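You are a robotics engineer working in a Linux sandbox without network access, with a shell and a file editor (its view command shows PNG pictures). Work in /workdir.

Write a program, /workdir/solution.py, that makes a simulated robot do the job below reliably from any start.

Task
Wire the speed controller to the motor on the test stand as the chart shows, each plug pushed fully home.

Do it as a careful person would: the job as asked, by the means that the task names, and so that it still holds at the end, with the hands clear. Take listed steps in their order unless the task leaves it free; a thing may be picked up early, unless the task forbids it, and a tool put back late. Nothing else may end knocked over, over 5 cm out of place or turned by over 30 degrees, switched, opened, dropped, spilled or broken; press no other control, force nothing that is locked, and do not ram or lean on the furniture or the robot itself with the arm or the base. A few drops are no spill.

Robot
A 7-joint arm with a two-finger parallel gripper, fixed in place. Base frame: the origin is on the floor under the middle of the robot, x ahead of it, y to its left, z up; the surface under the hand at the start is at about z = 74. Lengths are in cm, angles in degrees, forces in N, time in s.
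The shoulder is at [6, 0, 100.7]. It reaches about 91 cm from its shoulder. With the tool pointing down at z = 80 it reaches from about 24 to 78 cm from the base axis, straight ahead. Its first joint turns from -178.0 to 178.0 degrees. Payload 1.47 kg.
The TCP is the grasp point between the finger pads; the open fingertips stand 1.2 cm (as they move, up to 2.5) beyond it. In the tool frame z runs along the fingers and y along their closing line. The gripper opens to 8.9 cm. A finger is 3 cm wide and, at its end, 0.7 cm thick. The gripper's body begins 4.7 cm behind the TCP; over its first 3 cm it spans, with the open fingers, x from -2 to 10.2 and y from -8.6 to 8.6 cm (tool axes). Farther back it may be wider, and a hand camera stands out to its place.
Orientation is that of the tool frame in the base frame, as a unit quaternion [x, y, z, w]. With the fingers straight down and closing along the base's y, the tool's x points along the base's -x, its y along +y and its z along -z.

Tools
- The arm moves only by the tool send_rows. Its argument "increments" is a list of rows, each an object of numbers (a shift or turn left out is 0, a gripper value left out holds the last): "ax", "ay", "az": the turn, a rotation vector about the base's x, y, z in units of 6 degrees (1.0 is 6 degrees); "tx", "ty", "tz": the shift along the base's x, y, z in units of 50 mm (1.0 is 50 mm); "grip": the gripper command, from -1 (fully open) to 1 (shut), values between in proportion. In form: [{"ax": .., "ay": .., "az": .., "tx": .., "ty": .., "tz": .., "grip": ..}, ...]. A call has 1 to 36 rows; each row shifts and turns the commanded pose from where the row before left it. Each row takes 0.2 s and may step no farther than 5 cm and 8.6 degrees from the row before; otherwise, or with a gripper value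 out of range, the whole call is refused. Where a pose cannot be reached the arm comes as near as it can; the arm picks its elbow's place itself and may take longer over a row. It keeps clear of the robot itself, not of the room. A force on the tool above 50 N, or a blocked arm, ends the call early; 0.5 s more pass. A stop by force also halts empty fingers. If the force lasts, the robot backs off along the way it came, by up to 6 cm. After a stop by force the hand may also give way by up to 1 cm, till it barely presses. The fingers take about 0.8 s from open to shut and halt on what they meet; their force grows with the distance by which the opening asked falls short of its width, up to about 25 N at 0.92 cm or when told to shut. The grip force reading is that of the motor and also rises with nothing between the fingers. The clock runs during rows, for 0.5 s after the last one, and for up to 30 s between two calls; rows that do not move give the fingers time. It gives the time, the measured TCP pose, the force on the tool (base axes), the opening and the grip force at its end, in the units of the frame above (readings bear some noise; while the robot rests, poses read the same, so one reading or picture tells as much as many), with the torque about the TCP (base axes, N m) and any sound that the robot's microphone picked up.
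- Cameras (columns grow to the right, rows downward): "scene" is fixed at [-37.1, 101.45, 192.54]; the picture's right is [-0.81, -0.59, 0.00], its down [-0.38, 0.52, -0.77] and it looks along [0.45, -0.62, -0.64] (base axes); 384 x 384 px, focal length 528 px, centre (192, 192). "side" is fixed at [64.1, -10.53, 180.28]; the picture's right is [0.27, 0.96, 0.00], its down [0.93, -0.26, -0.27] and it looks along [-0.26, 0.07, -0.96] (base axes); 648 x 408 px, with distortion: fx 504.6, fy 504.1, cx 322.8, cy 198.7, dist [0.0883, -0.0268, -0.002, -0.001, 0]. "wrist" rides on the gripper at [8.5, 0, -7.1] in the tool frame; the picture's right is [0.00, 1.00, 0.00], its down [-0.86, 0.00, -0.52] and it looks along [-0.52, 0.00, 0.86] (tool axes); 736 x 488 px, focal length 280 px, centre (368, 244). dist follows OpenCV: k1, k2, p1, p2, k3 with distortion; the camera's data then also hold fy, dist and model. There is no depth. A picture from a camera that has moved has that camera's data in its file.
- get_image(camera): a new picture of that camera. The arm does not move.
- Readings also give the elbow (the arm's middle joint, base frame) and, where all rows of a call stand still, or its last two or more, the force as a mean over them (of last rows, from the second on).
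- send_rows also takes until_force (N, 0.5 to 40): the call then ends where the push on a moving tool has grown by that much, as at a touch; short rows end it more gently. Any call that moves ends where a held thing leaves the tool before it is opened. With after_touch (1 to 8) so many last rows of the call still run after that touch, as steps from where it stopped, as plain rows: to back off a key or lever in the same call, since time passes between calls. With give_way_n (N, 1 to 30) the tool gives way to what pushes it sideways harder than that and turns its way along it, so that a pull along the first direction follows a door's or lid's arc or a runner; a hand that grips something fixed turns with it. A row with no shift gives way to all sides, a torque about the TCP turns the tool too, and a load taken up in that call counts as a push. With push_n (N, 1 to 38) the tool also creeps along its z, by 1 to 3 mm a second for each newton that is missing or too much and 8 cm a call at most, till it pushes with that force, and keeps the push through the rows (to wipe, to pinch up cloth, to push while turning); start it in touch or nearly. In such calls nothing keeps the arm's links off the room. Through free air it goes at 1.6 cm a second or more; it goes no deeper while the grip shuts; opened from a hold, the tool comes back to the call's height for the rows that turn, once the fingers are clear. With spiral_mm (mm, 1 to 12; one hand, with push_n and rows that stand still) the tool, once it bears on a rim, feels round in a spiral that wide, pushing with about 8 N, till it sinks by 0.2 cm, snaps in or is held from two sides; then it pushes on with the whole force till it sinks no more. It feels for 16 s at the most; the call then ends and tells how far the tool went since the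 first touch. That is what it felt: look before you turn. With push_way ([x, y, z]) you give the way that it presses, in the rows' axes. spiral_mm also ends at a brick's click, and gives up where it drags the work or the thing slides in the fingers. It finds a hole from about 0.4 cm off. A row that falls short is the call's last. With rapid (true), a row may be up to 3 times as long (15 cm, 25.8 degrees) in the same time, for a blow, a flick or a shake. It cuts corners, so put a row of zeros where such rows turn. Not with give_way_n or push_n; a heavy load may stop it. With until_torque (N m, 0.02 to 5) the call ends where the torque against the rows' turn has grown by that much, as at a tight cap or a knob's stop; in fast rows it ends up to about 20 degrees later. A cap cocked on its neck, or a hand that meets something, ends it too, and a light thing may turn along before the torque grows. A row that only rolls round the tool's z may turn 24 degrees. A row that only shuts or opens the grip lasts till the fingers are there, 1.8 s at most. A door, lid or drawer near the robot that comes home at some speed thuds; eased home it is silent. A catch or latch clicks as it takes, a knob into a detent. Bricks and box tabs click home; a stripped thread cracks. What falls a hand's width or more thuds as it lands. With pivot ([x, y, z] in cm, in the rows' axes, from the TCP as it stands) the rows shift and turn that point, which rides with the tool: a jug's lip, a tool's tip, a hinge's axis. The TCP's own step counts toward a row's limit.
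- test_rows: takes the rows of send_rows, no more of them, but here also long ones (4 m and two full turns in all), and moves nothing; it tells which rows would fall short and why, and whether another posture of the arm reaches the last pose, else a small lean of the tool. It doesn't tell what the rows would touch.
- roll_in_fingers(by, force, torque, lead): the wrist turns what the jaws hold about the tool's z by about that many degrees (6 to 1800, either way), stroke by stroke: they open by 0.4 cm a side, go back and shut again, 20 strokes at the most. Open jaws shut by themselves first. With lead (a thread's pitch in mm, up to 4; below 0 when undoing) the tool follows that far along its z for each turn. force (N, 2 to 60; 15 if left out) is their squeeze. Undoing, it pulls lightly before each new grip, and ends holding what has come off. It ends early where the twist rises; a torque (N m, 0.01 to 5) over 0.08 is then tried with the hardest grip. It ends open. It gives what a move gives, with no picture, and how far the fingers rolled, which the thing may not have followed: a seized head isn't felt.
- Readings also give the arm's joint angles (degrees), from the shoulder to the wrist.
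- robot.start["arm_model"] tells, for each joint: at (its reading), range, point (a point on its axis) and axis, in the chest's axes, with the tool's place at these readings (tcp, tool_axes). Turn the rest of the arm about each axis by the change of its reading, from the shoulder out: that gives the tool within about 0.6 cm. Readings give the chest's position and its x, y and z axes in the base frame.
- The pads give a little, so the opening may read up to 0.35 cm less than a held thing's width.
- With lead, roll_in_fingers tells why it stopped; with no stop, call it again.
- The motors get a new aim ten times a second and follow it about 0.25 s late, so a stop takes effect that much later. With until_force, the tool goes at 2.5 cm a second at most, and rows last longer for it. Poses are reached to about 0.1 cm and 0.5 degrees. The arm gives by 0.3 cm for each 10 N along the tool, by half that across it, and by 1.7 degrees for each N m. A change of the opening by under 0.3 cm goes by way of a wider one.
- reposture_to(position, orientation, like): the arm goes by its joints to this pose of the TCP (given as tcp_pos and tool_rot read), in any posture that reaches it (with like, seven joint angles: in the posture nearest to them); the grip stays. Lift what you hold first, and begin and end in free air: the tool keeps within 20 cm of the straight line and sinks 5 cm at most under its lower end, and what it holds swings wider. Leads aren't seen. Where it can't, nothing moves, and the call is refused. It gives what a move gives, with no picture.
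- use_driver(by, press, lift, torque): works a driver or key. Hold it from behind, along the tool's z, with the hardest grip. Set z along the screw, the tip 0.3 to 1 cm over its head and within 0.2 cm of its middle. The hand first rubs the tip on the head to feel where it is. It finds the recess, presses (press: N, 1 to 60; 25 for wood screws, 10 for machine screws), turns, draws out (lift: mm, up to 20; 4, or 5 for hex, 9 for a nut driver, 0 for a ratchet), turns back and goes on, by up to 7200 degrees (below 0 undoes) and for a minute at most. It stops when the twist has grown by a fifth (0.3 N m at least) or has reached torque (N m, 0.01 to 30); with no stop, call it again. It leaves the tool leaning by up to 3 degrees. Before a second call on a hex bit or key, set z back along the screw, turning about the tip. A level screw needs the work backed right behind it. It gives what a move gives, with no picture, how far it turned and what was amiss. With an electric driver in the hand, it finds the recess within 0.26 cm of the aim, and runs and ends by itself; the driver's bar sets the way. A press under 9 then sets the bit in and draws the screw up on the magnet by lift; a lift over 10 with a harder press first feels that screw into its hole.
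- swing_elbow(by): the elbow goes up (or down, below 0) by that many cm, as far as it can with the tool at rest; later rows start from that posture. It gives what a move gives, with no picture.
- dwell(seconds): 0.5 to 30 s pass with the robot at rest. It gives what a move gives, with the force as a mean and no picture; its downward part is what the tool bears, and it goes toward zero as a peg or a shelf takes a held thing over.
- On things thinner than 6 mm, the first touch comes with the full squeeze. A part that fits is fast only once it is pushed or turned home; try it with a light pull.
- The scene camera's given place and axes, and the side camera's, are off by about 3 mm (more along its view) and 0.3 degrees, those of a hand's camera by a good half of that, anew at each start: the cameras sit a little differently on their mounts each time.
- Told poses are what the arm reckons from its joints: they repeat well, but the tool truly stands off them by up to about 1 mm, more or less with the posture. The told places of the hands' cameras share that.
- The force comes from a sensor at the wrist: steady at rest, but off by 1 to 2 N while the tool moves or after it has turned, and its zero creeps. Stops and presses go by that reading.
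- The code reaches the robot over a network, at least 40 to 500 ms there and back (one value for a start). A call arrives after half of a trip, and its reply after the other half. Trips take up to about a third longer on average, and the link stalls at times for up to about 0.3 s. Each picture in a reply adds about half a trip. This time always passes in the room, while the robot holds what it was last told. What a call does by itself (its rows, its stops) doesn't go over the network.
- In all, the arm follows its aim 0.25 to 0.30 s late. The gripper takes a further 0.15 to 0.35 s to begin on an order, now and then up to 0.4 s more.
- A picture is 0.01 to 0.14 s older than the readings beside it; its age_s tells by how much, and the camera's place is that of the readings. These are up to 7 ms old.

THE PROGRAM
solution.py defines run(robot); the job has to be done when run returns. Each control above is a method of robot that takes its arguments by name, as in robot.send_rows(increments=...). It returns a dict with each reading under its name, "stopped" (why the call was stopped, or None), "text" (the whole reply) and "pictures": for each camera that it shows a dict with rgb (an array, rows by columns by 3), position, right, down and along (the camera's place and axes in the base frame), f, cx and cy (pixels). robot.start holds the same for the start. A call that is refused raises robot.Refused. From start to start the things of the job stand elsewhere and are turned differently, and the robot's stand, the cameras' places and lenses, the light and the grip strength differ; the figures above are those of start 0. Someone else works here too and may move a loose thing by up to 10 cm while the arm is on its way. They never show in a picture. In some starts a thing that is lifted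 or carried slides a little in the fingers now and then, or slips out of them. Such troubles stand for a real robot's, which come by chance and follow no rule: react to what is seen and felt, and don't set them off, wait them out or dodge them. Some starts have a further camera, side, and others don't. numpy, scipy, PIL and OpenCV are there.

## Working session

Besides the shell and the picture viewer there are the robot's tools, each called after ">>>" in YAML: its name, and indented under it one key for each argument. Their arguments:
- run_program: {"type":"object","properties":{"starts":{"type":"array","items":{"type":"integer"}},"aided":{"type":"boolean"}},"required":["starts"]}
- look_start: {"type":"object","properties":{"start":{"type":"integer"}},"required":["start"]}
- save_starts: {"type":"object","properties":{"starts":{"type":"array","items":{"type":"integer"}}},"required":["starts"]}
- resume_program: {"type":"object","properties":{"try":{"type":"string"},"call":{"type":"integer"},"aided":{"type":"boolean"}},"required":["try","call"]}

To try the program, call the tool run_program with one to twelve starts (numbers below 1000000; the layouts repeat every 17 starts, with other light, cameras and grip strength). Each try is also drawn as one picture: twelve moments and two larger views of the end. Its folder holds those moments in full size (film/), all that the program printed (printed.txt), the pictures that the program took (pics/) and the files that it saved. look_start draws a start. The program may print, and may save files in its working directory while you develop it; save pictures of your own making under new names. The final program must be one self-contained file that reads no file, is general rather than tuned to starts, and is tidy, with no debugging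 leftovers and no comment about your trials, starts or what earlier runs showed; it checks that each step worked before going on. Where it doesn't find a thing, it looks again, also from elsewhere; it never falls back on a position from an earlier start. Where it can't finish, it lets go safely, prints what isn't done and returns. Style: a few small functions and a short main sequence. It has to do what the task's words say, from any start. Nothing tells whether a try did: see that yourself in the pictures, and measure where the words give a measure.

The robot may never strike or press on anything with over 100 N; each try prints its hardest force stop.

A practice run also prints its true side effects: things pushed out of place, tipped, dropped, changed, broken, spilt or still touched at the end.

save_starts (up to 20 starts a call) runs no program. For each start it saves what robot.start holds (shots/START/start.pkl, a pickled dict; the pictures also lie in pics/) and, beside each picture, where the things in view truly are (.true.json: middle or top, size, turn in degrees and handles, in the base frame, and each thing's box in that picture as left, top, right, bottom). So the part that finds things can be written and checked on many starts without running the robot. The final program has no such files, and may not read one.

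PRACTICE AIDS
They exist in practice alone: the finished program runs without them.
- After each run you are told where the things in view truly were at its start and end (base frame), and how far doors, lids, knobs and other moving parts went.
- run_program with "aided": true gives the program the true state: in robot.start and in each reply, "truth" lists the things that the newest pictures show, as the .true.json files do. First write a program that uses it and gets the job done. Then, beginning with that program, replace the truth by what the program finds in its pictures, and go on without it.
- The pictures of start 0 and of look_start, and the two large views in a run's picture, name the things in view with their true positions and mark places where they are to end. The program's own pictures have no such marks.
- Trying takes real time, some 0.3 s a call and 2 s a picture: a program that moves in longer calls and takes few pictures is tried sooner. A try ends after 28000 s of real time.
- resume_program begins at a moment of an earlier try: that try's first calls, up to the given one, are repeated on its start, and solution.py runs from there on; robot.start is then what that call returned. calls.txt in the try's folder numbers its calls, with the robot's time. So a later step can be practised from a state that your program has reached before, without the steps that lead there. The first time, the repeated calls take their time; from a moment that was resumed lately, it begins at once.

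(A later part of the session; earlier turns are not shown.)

View /workdir/v/w0.png

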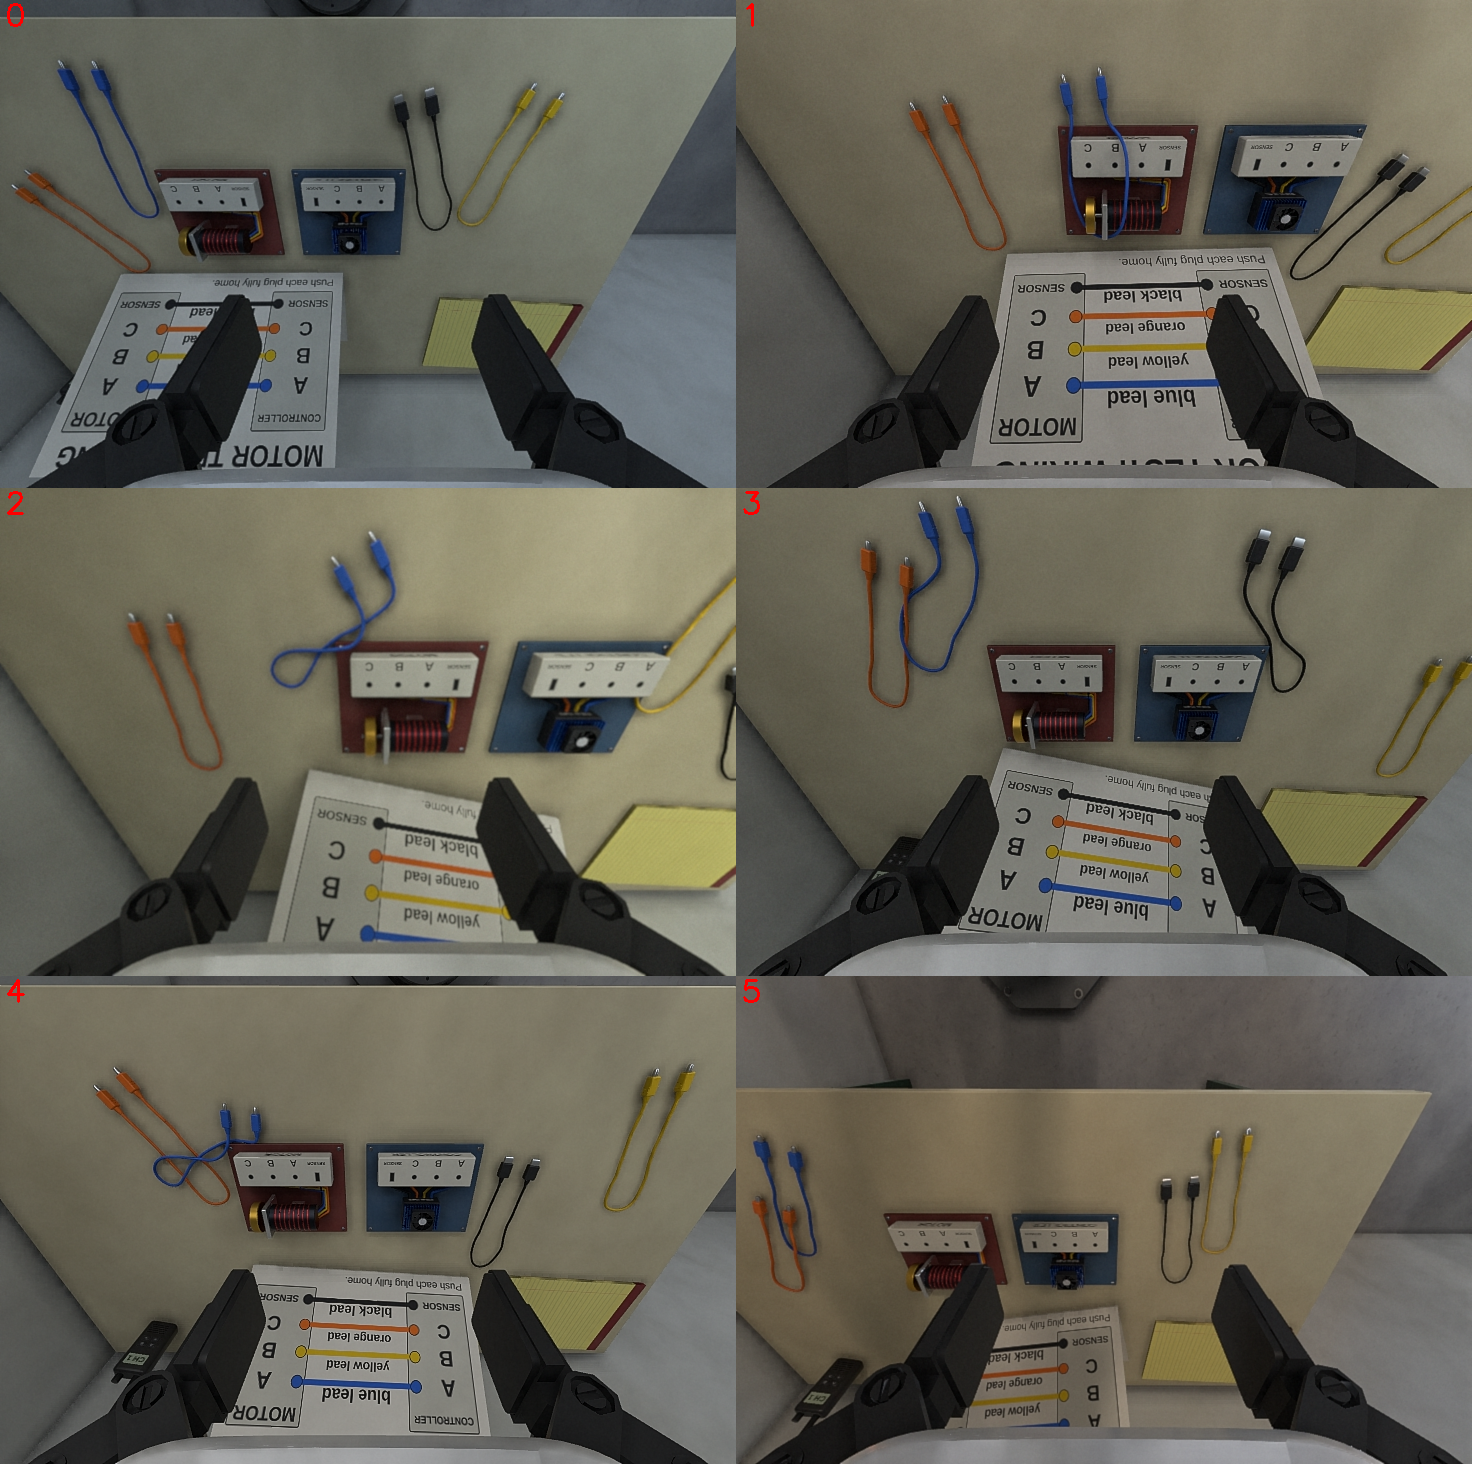

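View /workdir/v/w1.png

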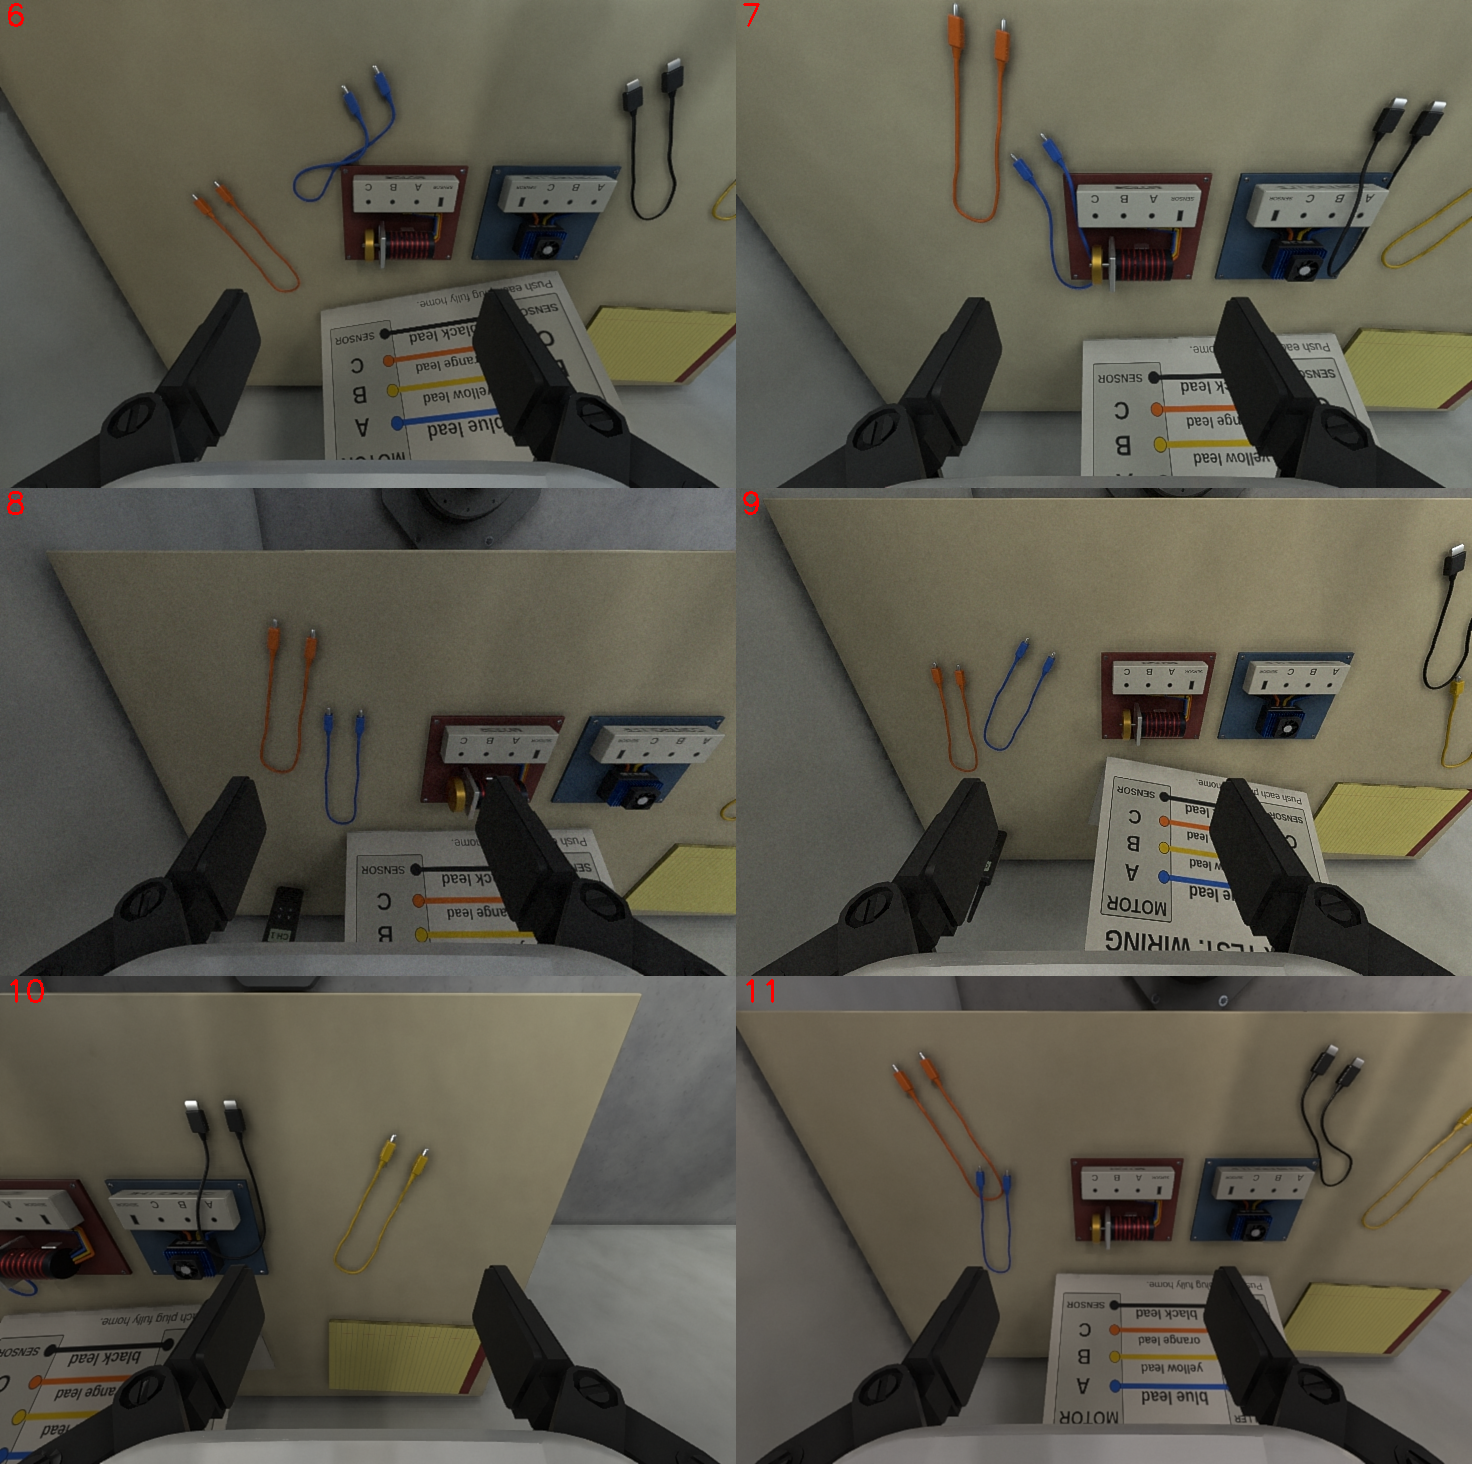

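View /workdir/v/w2.png

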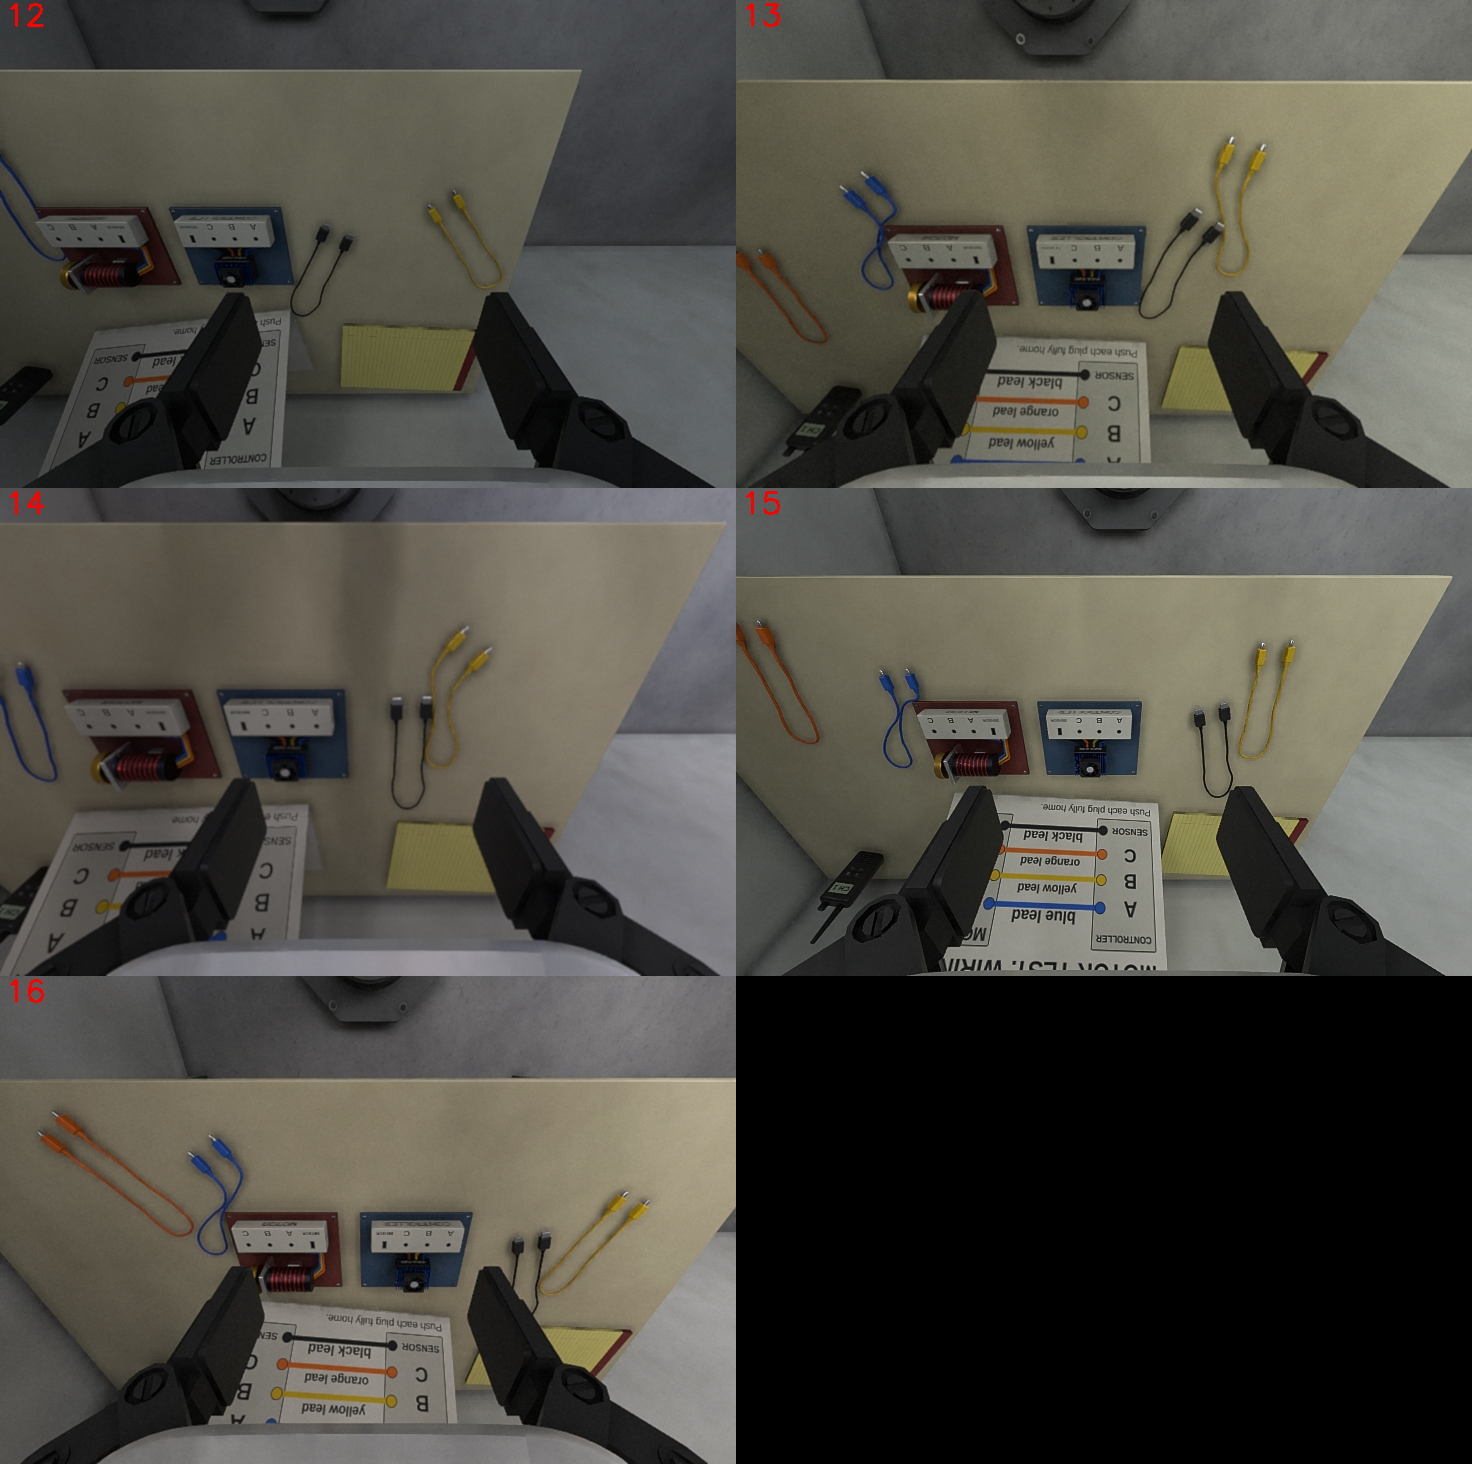

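```bash
cd /workdir; python3 -c "
import pickle,cv2,numpy as np,json
ims=[];sc=[]
for i in range(17):
    s=pickle.load(open(f'shots/{i}/start.pkl','rb'))
    p=s['pictures']['side']
    im=p['rgb'][:,:,::-1].copy(); print(i,im.shape,p['position'],p['f'],s['pictures']['scene']['position']); im=cv2.resize(im,(648,408)); cv2.putText(im,str(i),(5,25),0,1,(0,0,255),2); ims.append(im)
    sc.append(s['pictures']['scene']['rgb'][:,:,::-1])
    seen=set()
    for c in ['wrist','side','scene']:
      for t in json.load(open(f'shots/{i}/pics/000_{c}.true.json'))['things']:
        if 'plug' in t['name'] or 'lead' not in t['name']:
            k=(t['name'],tuple(t['centre']),t.get('yaw'),t.get('tilt'),tuple(t.get('foot_top_z')),tuple(t['size']))
            if k not in seen: seen.add(k); print('   ',k)
cv2.imwrite('v/s0.png',np.vstack([np.hstack(ims[j*3:j*3+3]) for j in range(4)]))
cv2.imwrite('v/c0.png',np.vstack([np.hstack(sc[j*4:j*4+4]) for j in range(4)]))
s=pickle.load(open('shots/7/start.pkl','rb'))
cv2.imwrite('v/z.png',cv2.resize(s['pictures']['wrist']['rgb'][0:310,190:736,::-1],None,fx=3,fy=3,interpolation=cv2.INTER_CUBIC))
"
```

```text
0 (408, 648, 3) [ 64.1  -10.53 180.28] 504.6 [-37.1  101.45 192.54]
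    ('bullet plug', (29.6, -24.8, 74.5), -91.0, 90, (74.0, 75.1), (1.1, 1.1, 3.4))
    ('bullet plug', (29.5, -29.0, 74.5), -91.0, 90, (74.0, 75.1), (1.1, 1.1, 3.4))
    ('bullet plug', (33.1, 35.5, 74.5), -112.0, 90, (74.0, 75.1), (1.1, 1.1, 3.4))
    ('bullet plug', (31.9, 31.4, 74.5), -112.0, 90, (74.0, 75.1), (1.1, 1.1, 3.4))
    ('bullet plug', (43.2, -41.4, 74.5), -55.0, 90, (74.0, 75.1), (1.1, 1.1, 3.4))
    ('bullet plug', (45.6, -44.8, 74.5), -55.0, 90, (74.0, 75.1), (1.1, 1.1, 3.4))
    ('sensor plug', (32.6, 18.6, 74.5), -74.0, 90, (74.0, 75.0), (1.7, 1.0, 3.3))
    ('sensor plug', (33.5, 14.5, 74.5), -72.0, 90, (74.0, 75.0), (1.7, 1.0, 3.3))
1 (408, 648, 3) [5.7370e+01 4.0000e-02 1.8235e+02] 548.6 [ -9.69  82.19 179.02]
    ('bullet plug', (32.3, -17.3, 74.5), -81.0, 90, (74.0, 75.1), (1.1, 1.1, 3.4))
    ('bullet plug', (33.0, -21.5, 74.6), -81.0, 90, (74.0, 75.1), (1.1, 1.1, 3.4))
    ('bullet plug', (41.7, 41.8, 74.5), -121.0, 90, (74.0, 75.1), (1.1, 1.1, 3.4))
    ('bullet plug', (39.6, 38.2, 74.5), -121.0, 90, (74.0, 75.1), (1.1, 1.1, 3.4))
    ('bullet plug', (35.1, -35.7, 74.5), -80.0, 90, (74.0, 75.1), (1.1, 1.1, 3.4))
    ('bullet plug', (35.8, -39.8, 74.5), -80.0, 90, (74.0, 75.1), (1.1, 1.1, 3.4))
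    ('sensor plug', (43.9, 25.7, 74.5), -114.0, 90, (74.0, 75.0), (1.7, 1.0, 3.3))
    ('sensor plug', (42.2, 21.9, 74.5), -114.0, 90, (74.0, 75.0), (1.7, 1.0, 3.3))
    ('wiring chart', (65.0, -11.3, 87.3), -89.0, 0, (74.0, 100.5), (42.0, 19.3, 26.5))
2 (408, 648, 3) [  1.68  -7.77 214.12] 554.1 [ 29.08  68.94 151.76]
    ('bullet plug', (33.1, -18.1, 74.5), -61.0, 90, (74.0, 75.1), (1.1, 1.1, 3.4))
    ('bullet plug', (35.2, -21.8, 74.5), -61.0, 90, (74.0, 75.1), (1.1, 1.1, 3.4))
    ('bullet plug', (32.3, 23.7, 74.5), -104.0, 90, (74.0, 75.1), (1.1, 1.1, 3.4))
    ('bullet plug', (31.3, 19.6, 74.5), -104.0, 90, (74.0, 75.1), (1.1, 1.1, 3.4))
    ('bullet plug', (40.6, -40.6, 74.5), -90.0, 90, (74.0, 75.1), (1.1, 1.1, 3.4))
    ('bullet plug', (40.5, -44.8, 74.5), -90.0, 90, (74.0, 75.1), (1.1, 1.1, 3.4))
    ('sensor plug', (44.1, 29.6, 74.5), -59.0, 90, (74.0, 75.0), (1.7, 1.0, 3.3))
    ('sensor plug', (46.2, 25.9, 74.5), -59.0, 90, (74.0, 75.0), (1.7, 1.0, 3.3))
    ('wiring chart', (75.1, -9.9, 87.3), -104.0, 0, (74.0, 100.5), (42.0, 19.3, 26.5))
3 (408, 648, 3) [ 55.22 -22.13 183.76] 541.4 [-10.44 -54.35 153.86]
    ('bullet plug', (27.8, -37.2, 74.5), -84.0, 90, (74.0, 75.1), (1.1, 1.1, 3.4))
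    ('bullet plug', (28.3, -41.4, 74.5), -84.0, 90, (74.0, 75.1), (1.1, 1.1, 3.4))
    ('bullet plug', (44.8, 29.4, 74.5), -84.0, 90, (74.0, 75.1), (1.1, 1.1, 3.4))
    ('bullet plug', (45.3, 25.2, 74.5), -84.0, 90, (74.0, 75.1), (1.1, 1.1, 3.4))
    ('bullet plug', (33.2, -45.4, 74.6), -112.0, 90, (74.0, 75.1), (1.1, 1.1, 3.4))
    ('bullet plug', (31.7, -49.3, 74.5), -112.0, 90, (74.0, 75.1), (1.1, 1.1, 3.4))
    ('sensor plug', (31.4, 0.2, 74.5), -100.0, 90, (74.0, 75.0), (1.7, 1.0, 3.3))
    ('sensor plug', (30.7, -3.9, 74.5), -100.0, 90, (74.0, 75.0), (1.7, 1.0, 3.3))
    ('wiring chart', (73.1, -20.5, 87.3), -104.0, 0, (74.0, 100.5), (42.0, 19.3, 26.5))
4 (408, 648, 3) [ 48.09  -9.02 184.08] 417.7 [ 15.8   49.49 151.19]
    ('bullet plug', (38.4, -32.5, 74.5), -97.0, 90, (74.0, 75.1), (1.1, 1.1, 3.4))
    ('bullet plug', (37.9, -36.7, 74.6), -97.0, 90, (74.0, 75.1), (1.1, 1.1, 3.4))
    ('bullet plug', (33.1, 25.5, 74.5), -83.0, 90, (74.0, 75.1), (1.1, 1.1, 3.4))
    ('bullet plug', (33.6, 21.3, 74.5), -83.0, 90, (74.0, 75.1), (1.1, 1.1, 3.4))
    ('bullet plug', (33.4, -48.8, 74.5), -60.0, 90, (74.0, 75.1), (1.1, 1.1, 3.4))
    ('bullet plug', (35.4, -52.5, 74.5), -60.0, 90, (74.0, 75.1), (1.1, 1.1, 3.4))
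    ('sensor plug', (45.9, 9.0, 74.5), -96.0, 90, (74.0, 75.0), (1.7, 1.0, 3.3))
    ('sensor plug', (45.5, 4.9, 74.5), -96.0, 90, (74.0, 75.0), (1.7, 1.0, 3.3))
5 (408, 648, 3) [ 40.03 -24.59 178.78] 346.0 [ -4.59  53.49 187.01]
    ('bullet plug', (47.2, -26.6, 74.5), -111.0, 90, (74.0, 75.1), (1.1, 1.1, 3.4))
    ('bullet plug', (45.7, -30.5, 74.5), -111.0, 90, (74.0, 75.1), (1.1, 1.1, 3.4))
    ('bullet plug', (44.6, 38.4, 74.5), -85.0, 90, (74.0, 75.1), (1.1, 1.1, 3.4))
    ('bullet plug', (45.0, 34.3, 74.5), -85.0, 90, (74.0, 75.1), (1.1, 1.1, 3.4))
    ('bullet plug', (56.9, -33.0, 74.6), -114.0, 87, (74.0, 75.2), (1.1, 1.1, 3.4))
    ('bullet plug', (55.2, -36.9, 74.5), -114.0, 90, (74.0, 75.1), (1.1, 1.1, 3.4))
    ('sensor plug', (51.8, 32.2, 74.5), -84.0, 90, (74.0, 75.0), (1.7, 1.0, 3.3))
    ('sensor plug', (52.2, 28.0, 74.5), -84.0, 90, (74.0, 75.0), (1.7, 1.0, 3.3))
6 (408, 648, 3) [ 46.45   0.77 186.26] 346.3 [ -2.9   47.47 151.21]
    ('bullet plug', (31.7, -22.5, 74.5), -61.0, 90, (74.0, 75.1), (1.1, 1.1, 3.4))
    ('bullet plug', (33.8, -26.2, 74.5), -61.0, 90, (74.0, 75.1), (1.1, 1.1, 3.4))
    ('bullet plug', (30.2, 33.6, 74.5), -94.0, 90, (74.0, 75.1), (1.1, 1.1, 3.4))
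    ('bullet plug', (29.9, 29.5, 74.5), -94.0, 90, (74.0, 75.1), (1.1, 1.1, 3.4))
    ('bullet plug', (45.5, -44.8, 74.5), -62.0, 90, (74.0, 75.1), (1.1, 1.1, 3.4))
    ('bullet plug', (47.4, -48.6, 74.5), -62.0, 90, (74.0, 75.1), (1.1, 1.1, 3.4))
    ('sensor plug', (31.3, 11.7, 74.5), -61.0, 90, (74.0, 75.0), (1.7, 1.0, 3.3))
    ('sensor plug', (33.3, 8.0, 74.5), -61.0, 90, (74.0, 75.0), (1.7, 1.0, 3.3))
    ('wiring chart', (73.7, -10.2, 87.3), -77.0, 0, (74.0, 100.5), (42.0, 19.3, 26.5))
7 (408, 648, 3) [ 30.17  10.64 178.7 ] 335.7 [ -9.92  63.25 173.42]
    ('bullet plug', (43.8, -33.9, 74.6), -59.0, 90, (74.0, 75.1), (1.1, 1.1, 3.4))
    ('bullet plug', (46.0, -37.5, 74.5), -59.0, 90, (74.0, 75.1), (1.1, 1.1, 3.4))
    ('bullet plug', (44.6, 24.8, 74.5), -123.0, 90, (74.0, 75.1), (1.1, 1.1, 3.4))
    ('bullet plug', (42.3, 21.3, 74.5), -123.0, 90, (74.0, 75.1), (1.1, 1.1, 3.4))
    ('bullet plug', (34.2, -37.4, 74.5), -105.0, 90, (74.0, 75.1), (1.1, 1.1, 3.4))
    ('bullet plug', (33.1, -41.4, 74.5), -105.0, 90, (74.0, 75.1), (1.1, 1.1, 3.4))
    ('sensor plug', (41.1, 6.5, 74.5), -94.0, 90, (74.0, 75.0), (1.7, 1.0, 3.3))
    ('sensor plug', (40.8, 2.3, 74.5), -94.0, 90, (74.0, 75.0), (1.7, 1.0, 3.3))
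8 (408, 648, 3) [ 61.7   14.4  182.77] 508.0 [  4.4   48.13 164.62]
    ('bullet plug', (42.5, -27.2, 74.5), -95.0, 90, (74.0, 75.1), (1.1, 1.1, 3.4))
    ('bullet plug', (42.2, -31.4, 74.5), -95.0, 90, (74.0, 75.1), (1.1, 1.1, 3.4))
    ('bullet plug', (44.7, 45.1, 74.5), -119.0, 90, (74.0, 75.1), (1.1, 1.1, 3.4))
    ('bullet plug', (42.7, 41.4, 74.5), -119.0, 90, (74.0, 75.1), (1.1, 1.1, 3.4))
    ('bullet plug', (32.5, -32.7, 74.5), -105.0, 90, (74.0, 75.1), (1.1, 1.1, 3.4))
    ('bullet plug', (31.4, -36.7, 74.5), -105.0, 90, (74.0, 75.1), (1.1, 1.1, 3.4))
    ('sensor plug', (29.3, 30.3, 74.5), -79.0, 90, (74.0, 75.0), (1.7, 1.0, 3.3))
    ('sensor plug', (30.2, 26.2, 74.5), -79.0, 90, (74.0, 75.0), (1.7, 1.0, 3.3))
9 (408, 648, 3) [ 70.71   3.86 184.66] 523.3 [ 16.83  61.45 156.61]
    ('bullet plug', (43.2, -30.7, 74.5), -120.0, 90, (74.0, 75.1), (1.1, 1.1, 3.4))
    ('bullet plug', (41.0, -34.5, 74.5), -125.0, 90, (74.0, 75.1), (1.1, 1.1, 3.4))
    ('bullet plug', (45.1, 38.4, 74.5), -62.0, 90, (74.0, 75.1), (1.1, 1.1, 3.4))
    ('bullet plug', (47.0, 34.7, 74.5), -62.0, 90, (74.0, 75.1), (1.1, 1.1, 3.4))
    ('bullet plug', (45.3, -45.2, 74.5), -96.0, 90, (74.0, 75.1), (1.1, 1.1, 3.4))
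    ('bullet plug', (44.9, -48.8, 74.5), -95.0, 90, (74.0, 75.1), (1.1, 1.1, 3.4))
    ('sensor plug', (28.0, 27.0, 74.5), -64.0, 90, (74.0, 75.0), (1.7, 1.0, 3.3))
    ('sensor plug', (29.9, 23.2, 74.5), -64.0, 90, (74.0, 75.0), (1.7, 1.0, 3.3))
10 (408, 648, 3) [ 31.21 -32.06 181.97] 353.3 [ 75.38  51.14 159.74]
    ('bullet plug', (52.3, -34.9, 74.5), -52.0, 90, (74.0, 75.1), (1.1, 1.1, 3.4))
    ('bullet plug', (54.9, -38.2, 74.5), -52.0, 90, (74.0, 75.1), (1.1, 1.1, 3.4))
    ('bullet plug', (49.4, 32.4, 74.5), -113.0, 90, (74.0, 75.1), (1.1, 1.1, 3.4))
    ('bullet plug', (47.7, 28.6, 74.5), -113.0, 90, (74.0, 75.1), (1.1, 1.1, 3.4))
    ('bullet plug', (51.0, -49.3, 74.5), -118.0, 90, (74.0, 75.1), (1.1, 1.1, 3.4))
    ('bullet plug', (49.0, -53.0, 74.5), -118.0, 90, (74.0, 75.1), (1.1, 1.1, 3.4))
    ('sensor plug', (44.3, 11.3, 74.5), -88.0, 90, (74.0, 75.0), (1.7, 1.0, 3.3))
    ('sensor plug', (44.4, 7.1, 74.5), -88.0, 90, (74.0, 75.0), (1.7, 1.0, 3.3))
11 (408, 648, 3) [ 78.77  -9.66 181.28] 554.1 [ 17.5   62.14 139.28]
    ('bullet plug', (50.4, -43.1, 74.5), -100.0, 90, (74.0, 75.1), (1.1, 1.1, 3.4))
    ('bullet plug', (49.7, -47.3, 74.6), -100.0, 89, (74.0, 75.1), (1.1, 1.1, 3.4))
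    ('bullet plug', (41.7, 28.8, 74.5), -111.0, 90, (74.0, 75.1), (1.1, 1.1, 3.4))
    ('bullet plug', (40.2, 24.9, 74.5), -111.0, 90, (74.0, 75.1), (1.1, 1.1, 3.4))
    ('bullet plug', (34.3, -50.7, 74.5), -70.0, 90, (74.0, 75.1), (1.1, 1.1, 3.4))
    ('bullet plug', (35.8, -54.6, 74.5), -70.0, 90, (74.0, 75.1), (1.1, 1.1, 3.4))
    ('sensor plug', (35.1, 5.1, 74.5), -110.0, 90, (74.0, 75.0), (1.7, 1.0, 3.3))
    ('sensor plug', (33.7, 1.2, 74.5), -110.0, 90, (74.0, 75.0), (1.7, 1.0, 3.3))
12 (408, 648, 3) [ 34.46 -17.25 185.7 ] 502.3 [ 78.78  65.36 159.57]
    ('bullet plug', (46.4, -28.2, 74.5), -82.0, 90, (74.0, 75.1), (1.1, 1.1, 3.4))
    ('bullet plug', (47.0, -32.3, 74.5), -82.0, 90, (74.0, 75.1), (1.1, 1.1, 3.4))
    ('bullet plug', (55.3, 38.3, 74.5), -55.0, 90, (74.0, 75.1), (1.1, 1.1, 3.4))
    ('bullet plug', (57.8, 34.9, 74.5), -55.0, 90, (74.0, 75.1), (1.1, 1.1, 3.4))
    ('bullet plug', (55.9, -42.4, 74.5), -103.0, 90, (74.0, 75.1), (1.1, 1.1, 3.4))
    ('bullet plug', (55.0, -46.5, 74.5), -103.0, 90, (74.0, 75.1), (1.1, 1.1, 3.4))
    ('sensor plug', (63.2, 21.0, 74.5), -115.0, 90, (74.0, 75.0), (1.7, 1.0, 3.3))
    ('sensor plug', (61.3, 17.2, 74.5), -115.0, 90, (74.0, 75.0), (1.7, 1.0, 3.3))
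13 (408, 648, 3) [ 77.38 -10.38 180.58] 469.1 [ 10.36  64.8  144.96]
    ('bullet plug', (40.3, -16.3, 74.5), -62.0, 90, (74.0, 75.1), (1.1, 1.1, 3.4))
    ('bullet plug', (42.3, -20.1, 74.5), -62.0, 90, (74.0, 75.1), (1.1, 1.1, 3.4))
    ('bullet plug', (36.8, 34.2, 74.5), -102.0, 90, (74.0, 75.1), (1.1, 1.1, 3.4))
    ('bullet plug', (36.0, 30.1, 74.5), -102.0, 90, (74.0, 75.1), (1.1, 1.1, 3.4))
    ('bullet plug', (52.6, -38.3, 74.5), -91.0, 90, (74.0, 75.1), (1.1, 1.1, 3.4))
    ('bullet plug', (52.5, -42.5, 74.5), -91.0, 90, (74.0, 75.1), (1.1, 1.1, 3.4))
    ('sensor plug', (47.8, 30.7, 74.5), -121.0, 90, (74.0, 75.0), (1.7, 1.0, 3.3))
    ('sensor plug', (45.7, 27.1, 74.5), -121.0, 90, (74.0, 75.0), (1.7, 1.0, 3.3))
14 (408, 648, 3) [ 20.99 -33.26 177.49] 381.6 [-17.35  94.14 205.28]
    ('bullet plug', (39.5, -31.2, 74.5), -110.0, 90, (74.0, 75.1), (1.1, 1.1, 3.4))
    ('bullet plug', (38.1, -35.2, 74.5), -110.0, 90, (74.0, 75.1), (1.1, 1.1, 3.4))
    ('bullet plug', (37.5, 28.4, 74.5), -126.0, 90, (74.0, 75.1), (1.1, 1.1, 3.4))
    ('bullet plug', (35.0, 25.1, 74.5), -126.0, 90, (74.0, 75.1), (1.1, 1.1, 3.4))
    ('bullet plug', (42.7, -42.7, 74.5), -126.0, 90, (74.0, 75.1), (1.1, 1.1, 3.4))
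    ('bullet plug', (40.2, -46.1, 74.5), -126.0, 90, (74.0, 75.1), (1.1, 1.1, 3.4))
    ('sensor plug', (44.6, 22.2, 74.5), -87.0, 90, (74.0, 75.0), (1.7, 1.0, 3.3))
    ('sensor plug', (44.8, 18.0, 74.5), -87.0, 90, (74.0, 75.0), (1.7, 1.0, 3.3))
15 (408, 648, 3) [ 65.18 -19.4  184.65] 549.8 [ 15.38  53.16 137.7 ]
    ('bullet plug', (47.7, -36.4, 74.5), -87.0, 90, (74.0, 75.1), (1.1, 1.1, 3.4))
    ('bullet plug', (48.0, -40.6, 74.5), -87.0, 90, (74.0, 75.1), (1.1, 1.1, 3.4))
    ('bullet plug', (43.4, 22.4, 74.5), -84.0, 90, (74.0, 75.1), (1.1, 1.1, 3.4))
    ('bullet plug', (43.8, 18.3, 74.5), -84.0, 90, (74.0, 75.1), (1.1, 1.1, 3.4))
    ('bullet plug', (40.6, -55.4, 74.5), -97.0, 90, (74.0, 75.1), (1.1, 1.1, 3.4))
    ('bullet plug', (40.1, -59.6, 74.5), -97.0, 90, (74.0, 75.1), (1.1, 1.1, 3.4))
    ('sensor plug', (53.6, 14.9, 74.5), -74.0, 90, (74.0, 75.0), (1.7, 1.0, 3.3))
    ('sensor plug', (54.8, 10.9, 74.5), -74.0, 90, (74.0, 75.0), (1.7, 1.0, 3.3))
16 (408, 648, 3) [ 39.63   7.4  185.37] 341.9 [ 31.95  71.08 149.04]
    ('bullet plug', (41.3, -20.6, 74.5), -57.0, 90, (74.0, 75.1), (1.1, 1.1, 3.4))
    ('bullet plug', (43.6, -24.1, 74.5), -57.0, 90, (74.0, 75.1), (1.1, 1.1, 3.4))
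    ('bullet plug', (51.2, 41.2, 74.5), -109.0, 90, (74.0, 75.1), (1.1, 1.1, 3.4))
    ('bullet plug', (49.8, 37.3, 74.5), -109.0, 90, (74.0, 75.1), (1.1, 1.1, 3.4))
    ('bullet plug', (38.3, -39.7, 74.5), -54.0, 90, (74.0, 75.1), (1.1, 1.1, 3.4))
    ('bullet plug', (40.7, -43.1, 74.5), -54.0, 90, (74.0, 75.1), (1.1, 1.1, 3.4))
    ('sensor plug', (57.1, 28.5, 74.5), -78.0, 90, (74.0, 75.0), (1.7, 1.0, 3.3))
    ('sensor plug', (58.0, 24.4, 74.5), -77.0, 90, (74.0, 75.0), (1.7, 1.0, 3.3))
```

View /workdir/v/z.png

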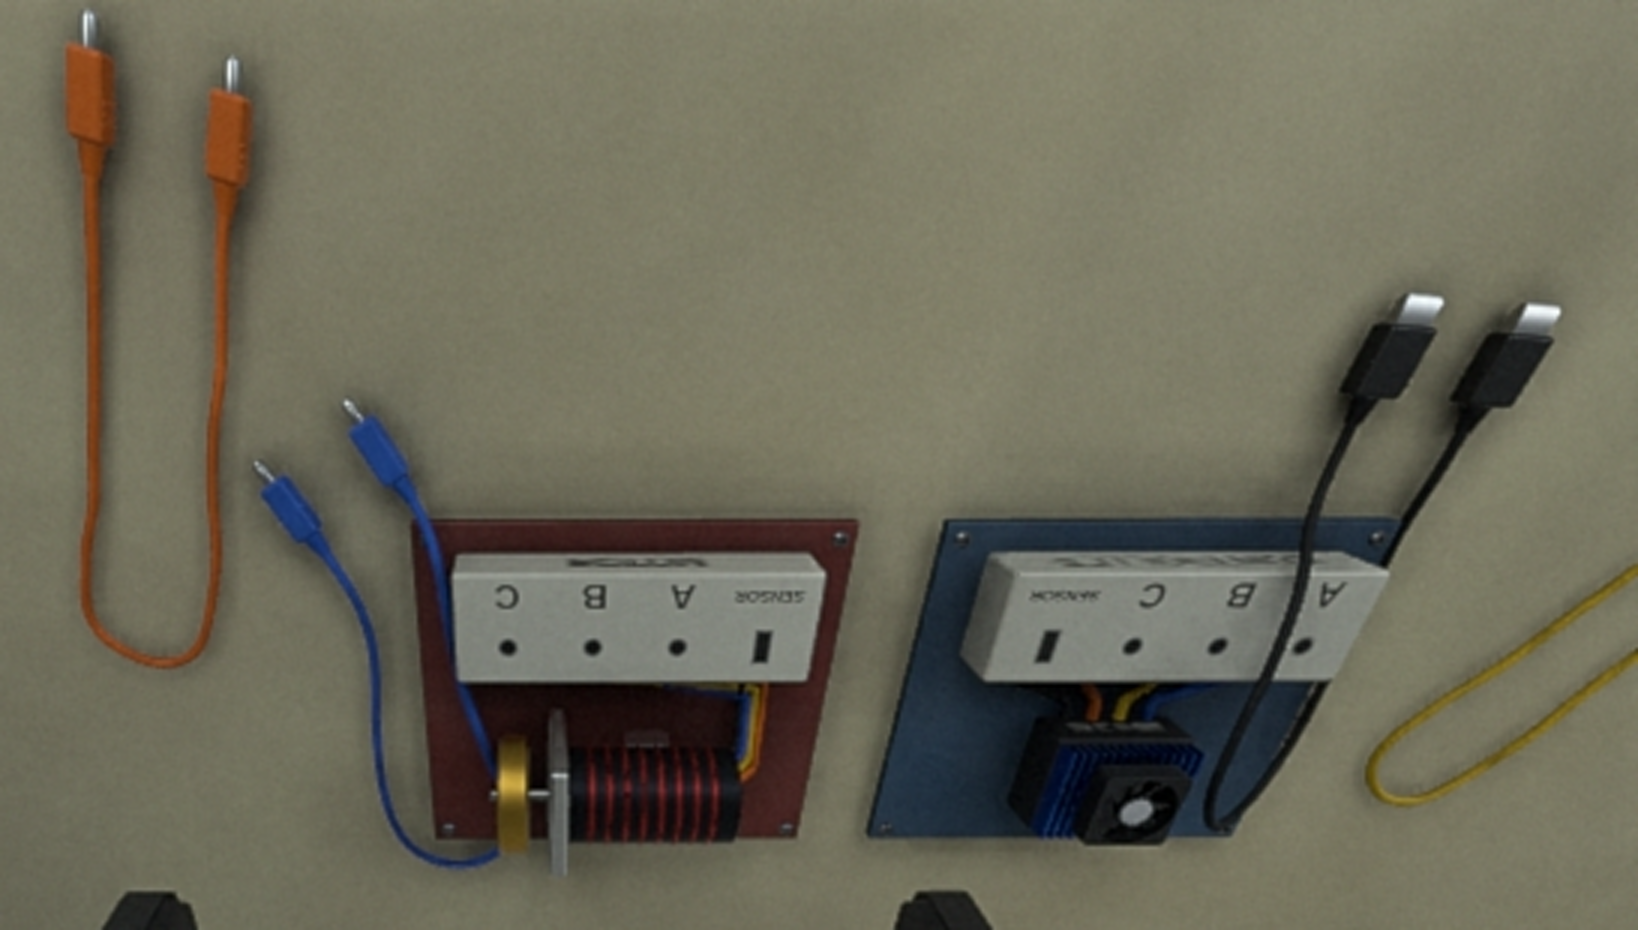

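View /workdir/v/c0.png

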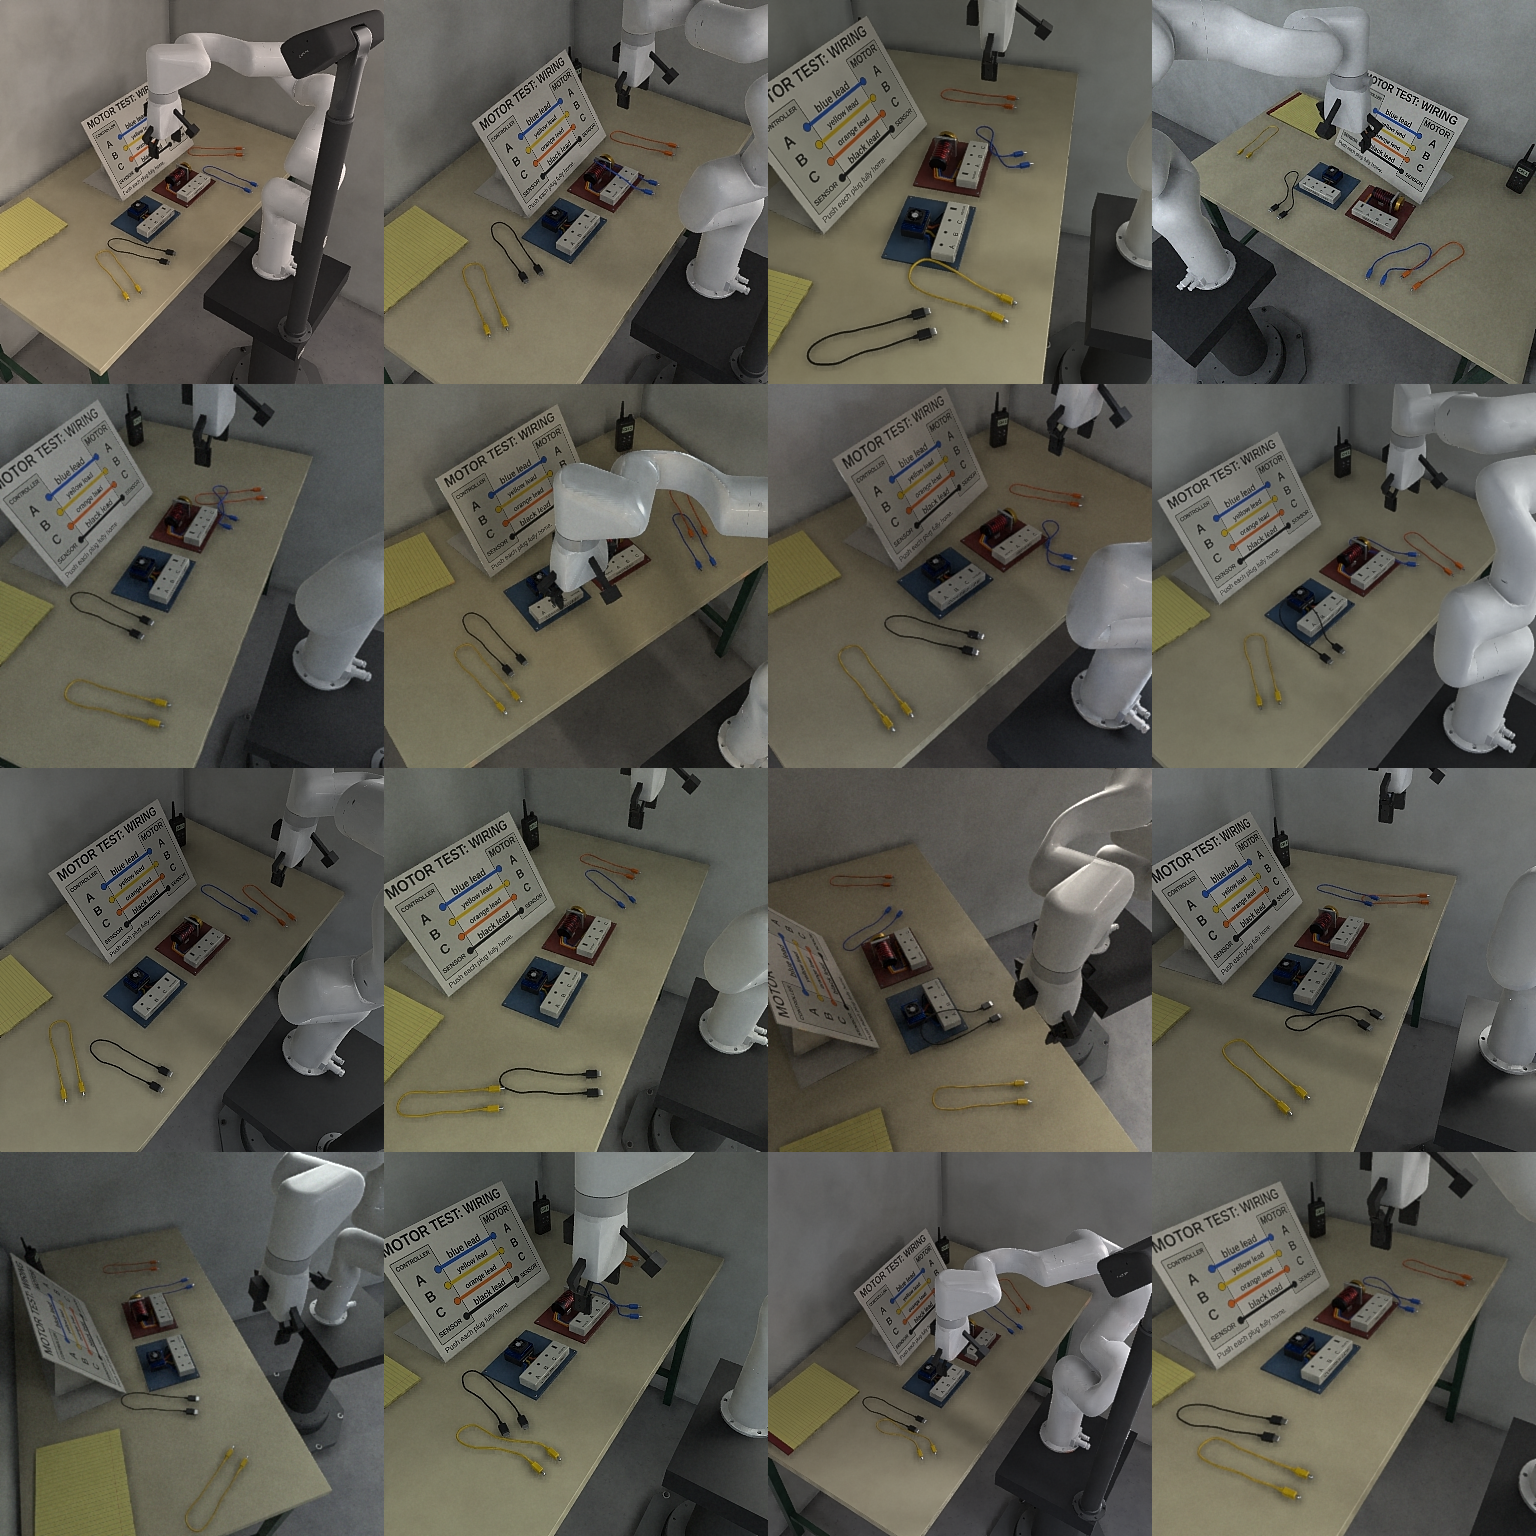

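```bash
cd /workdir; mkdir -p dev; cat > dev/base.py <<'E'
import numpy as np, cv2, pickle, time
from scipy.spatial.transform import Rotation as Rot
DOWN=np.array([[-1.,0,0],[0,1,0],[0,0,-1]])
def rot(ax,deg): 
    ax=np.asarray(ax,float); return Rot.from_rotvec(ax/np.linalg.norm(ax)*np.radians(deg)).as_matrix()
X,Y,Z=np.eye(3)
class Arm:
    def __init__(s,robot):
        s.r=robot; s.last=robot.start; s.g=None; s.n=0
    @property
    def p(s): return np.array(s.last['tcp_pos'],float)
    @property
    def R(s): return Rot.from_quat(s.last['tool_rot']).as_matrix()
    def rows(s,p,R=None,step=4.5,turn=8):
        R=s.R if R is None else R
        d=np.asarray(p,float)-s.p; w=np.degrees(Rot.from_matrix(R@s.R.T).as_rotvec())
        n=int(max(1,np.ceil(np.linalg.norm(d)/step),np.ceil(np.linalg.norm(w)/turn)))
        return [dict(zip(('tx','ty','tz','ax','ay','az'),map(float,np.r_[d/5/n,w/6/n]))) for _ in range(n)]
    def send(s,rows,**k):
        for i in range(0,len(rows),36):
            s.last=s.r.send_rows(increments=rows[i:i+36],**k)
            if s.last['stopped']: print('STOP',s.last['stopped']); break
        return s.last
    def move(s,p,R=None,step=4.5,turn=8,**k):
        return s.send(s.rows(p,R,step,turn),**k)
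    def grip(s,g): return s.send([{'grip':float(g)},{},{}])
    def pic(s,cam='wrist',name=None):
        r=s.r.get_image(camera=cam); P=r['pictures'][cam]
        P['tcp']=s.p;P['R']=s.R;P['width']=s.last['width'];P['truth']=r.get('truth');P['q']=s.last['joint angles']
        pickle.dump(P,open(f'p{s.n:03d}_{name or cam}.pkl','wb')); s.n+=1
        return P
    def say(s,t=''):
        l=s.last; print(t,'t',l['time'],l['tcp_pos'],l['tool_rot'],'F',l['ft_force'],'w',l['width'],l['gripper_force'],l['joint angles'])
E
cat > dev/e1.py <<'E'
def run(robot):
    a=Arm(robot); print(robot.start.get('truth'))
    r=a.move([42,-6,100],DOWN); print(r['text'],list(r),list(r['pictures']))
    r=robot.get_image(camera='wrist'); print(r['text'],list(r))
    a.pic()
    for y in (-12,6):
        a.move([46,y,86],DOWN); a.say(); a.pic()
        a.move([46,y,86],rot(Y,25)@DOWN); a.say(); a.pic()
        a.move([44,y,86],rot(Y,-30)@DOWN); a.say(); a.pic(); a.pic('scene')
        a.move([46,y,88],rot(Z,-60 if y>0 else -60)@DOWN); a.say(); a.pic()
        a.move([46,y,90],DOWN)
    a.move([32,0,85],DOWN)
    for g in (-.5,0,.25,.5,.6,.7,.8,1):
        a.grip(g); a.say(g); a.pic()
    for g in (1,.75,.5,0):
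        a.grip(g); a.move([32,0,78],DOWN); r=a.move([32,0,74],DOWN,step=.2,until_force=3); print(r['text']); a.move([32,0,80],DOWN)
    for lean in (30,45,60,75,90):
        print(lean,robot.test_rows(increments=a.rows([45,0,80],rot(Y,-lean)@DOWN))['text'])
    a.grip(.75)
    a.move([45,0,120],DOWN)
    a.move([58,-8,150],rot(Y,-90)@rot(Z,-90)@DOWN); a.say(); a.pic('side'); a.pic('scene')
    a.move([62,-8,160],rot(Y,-90)@rot(Z,-90)@DOWN); a.say(); a.pic('side')
    a.move([62,-8,150],rot(Y,-90)@DOWN); a.say(); a.pic('side')
    a.grip(.3); a.pic('side')
E
cat dev/base.py dev/e1.py > solution.py
```

```text
(no output)
```

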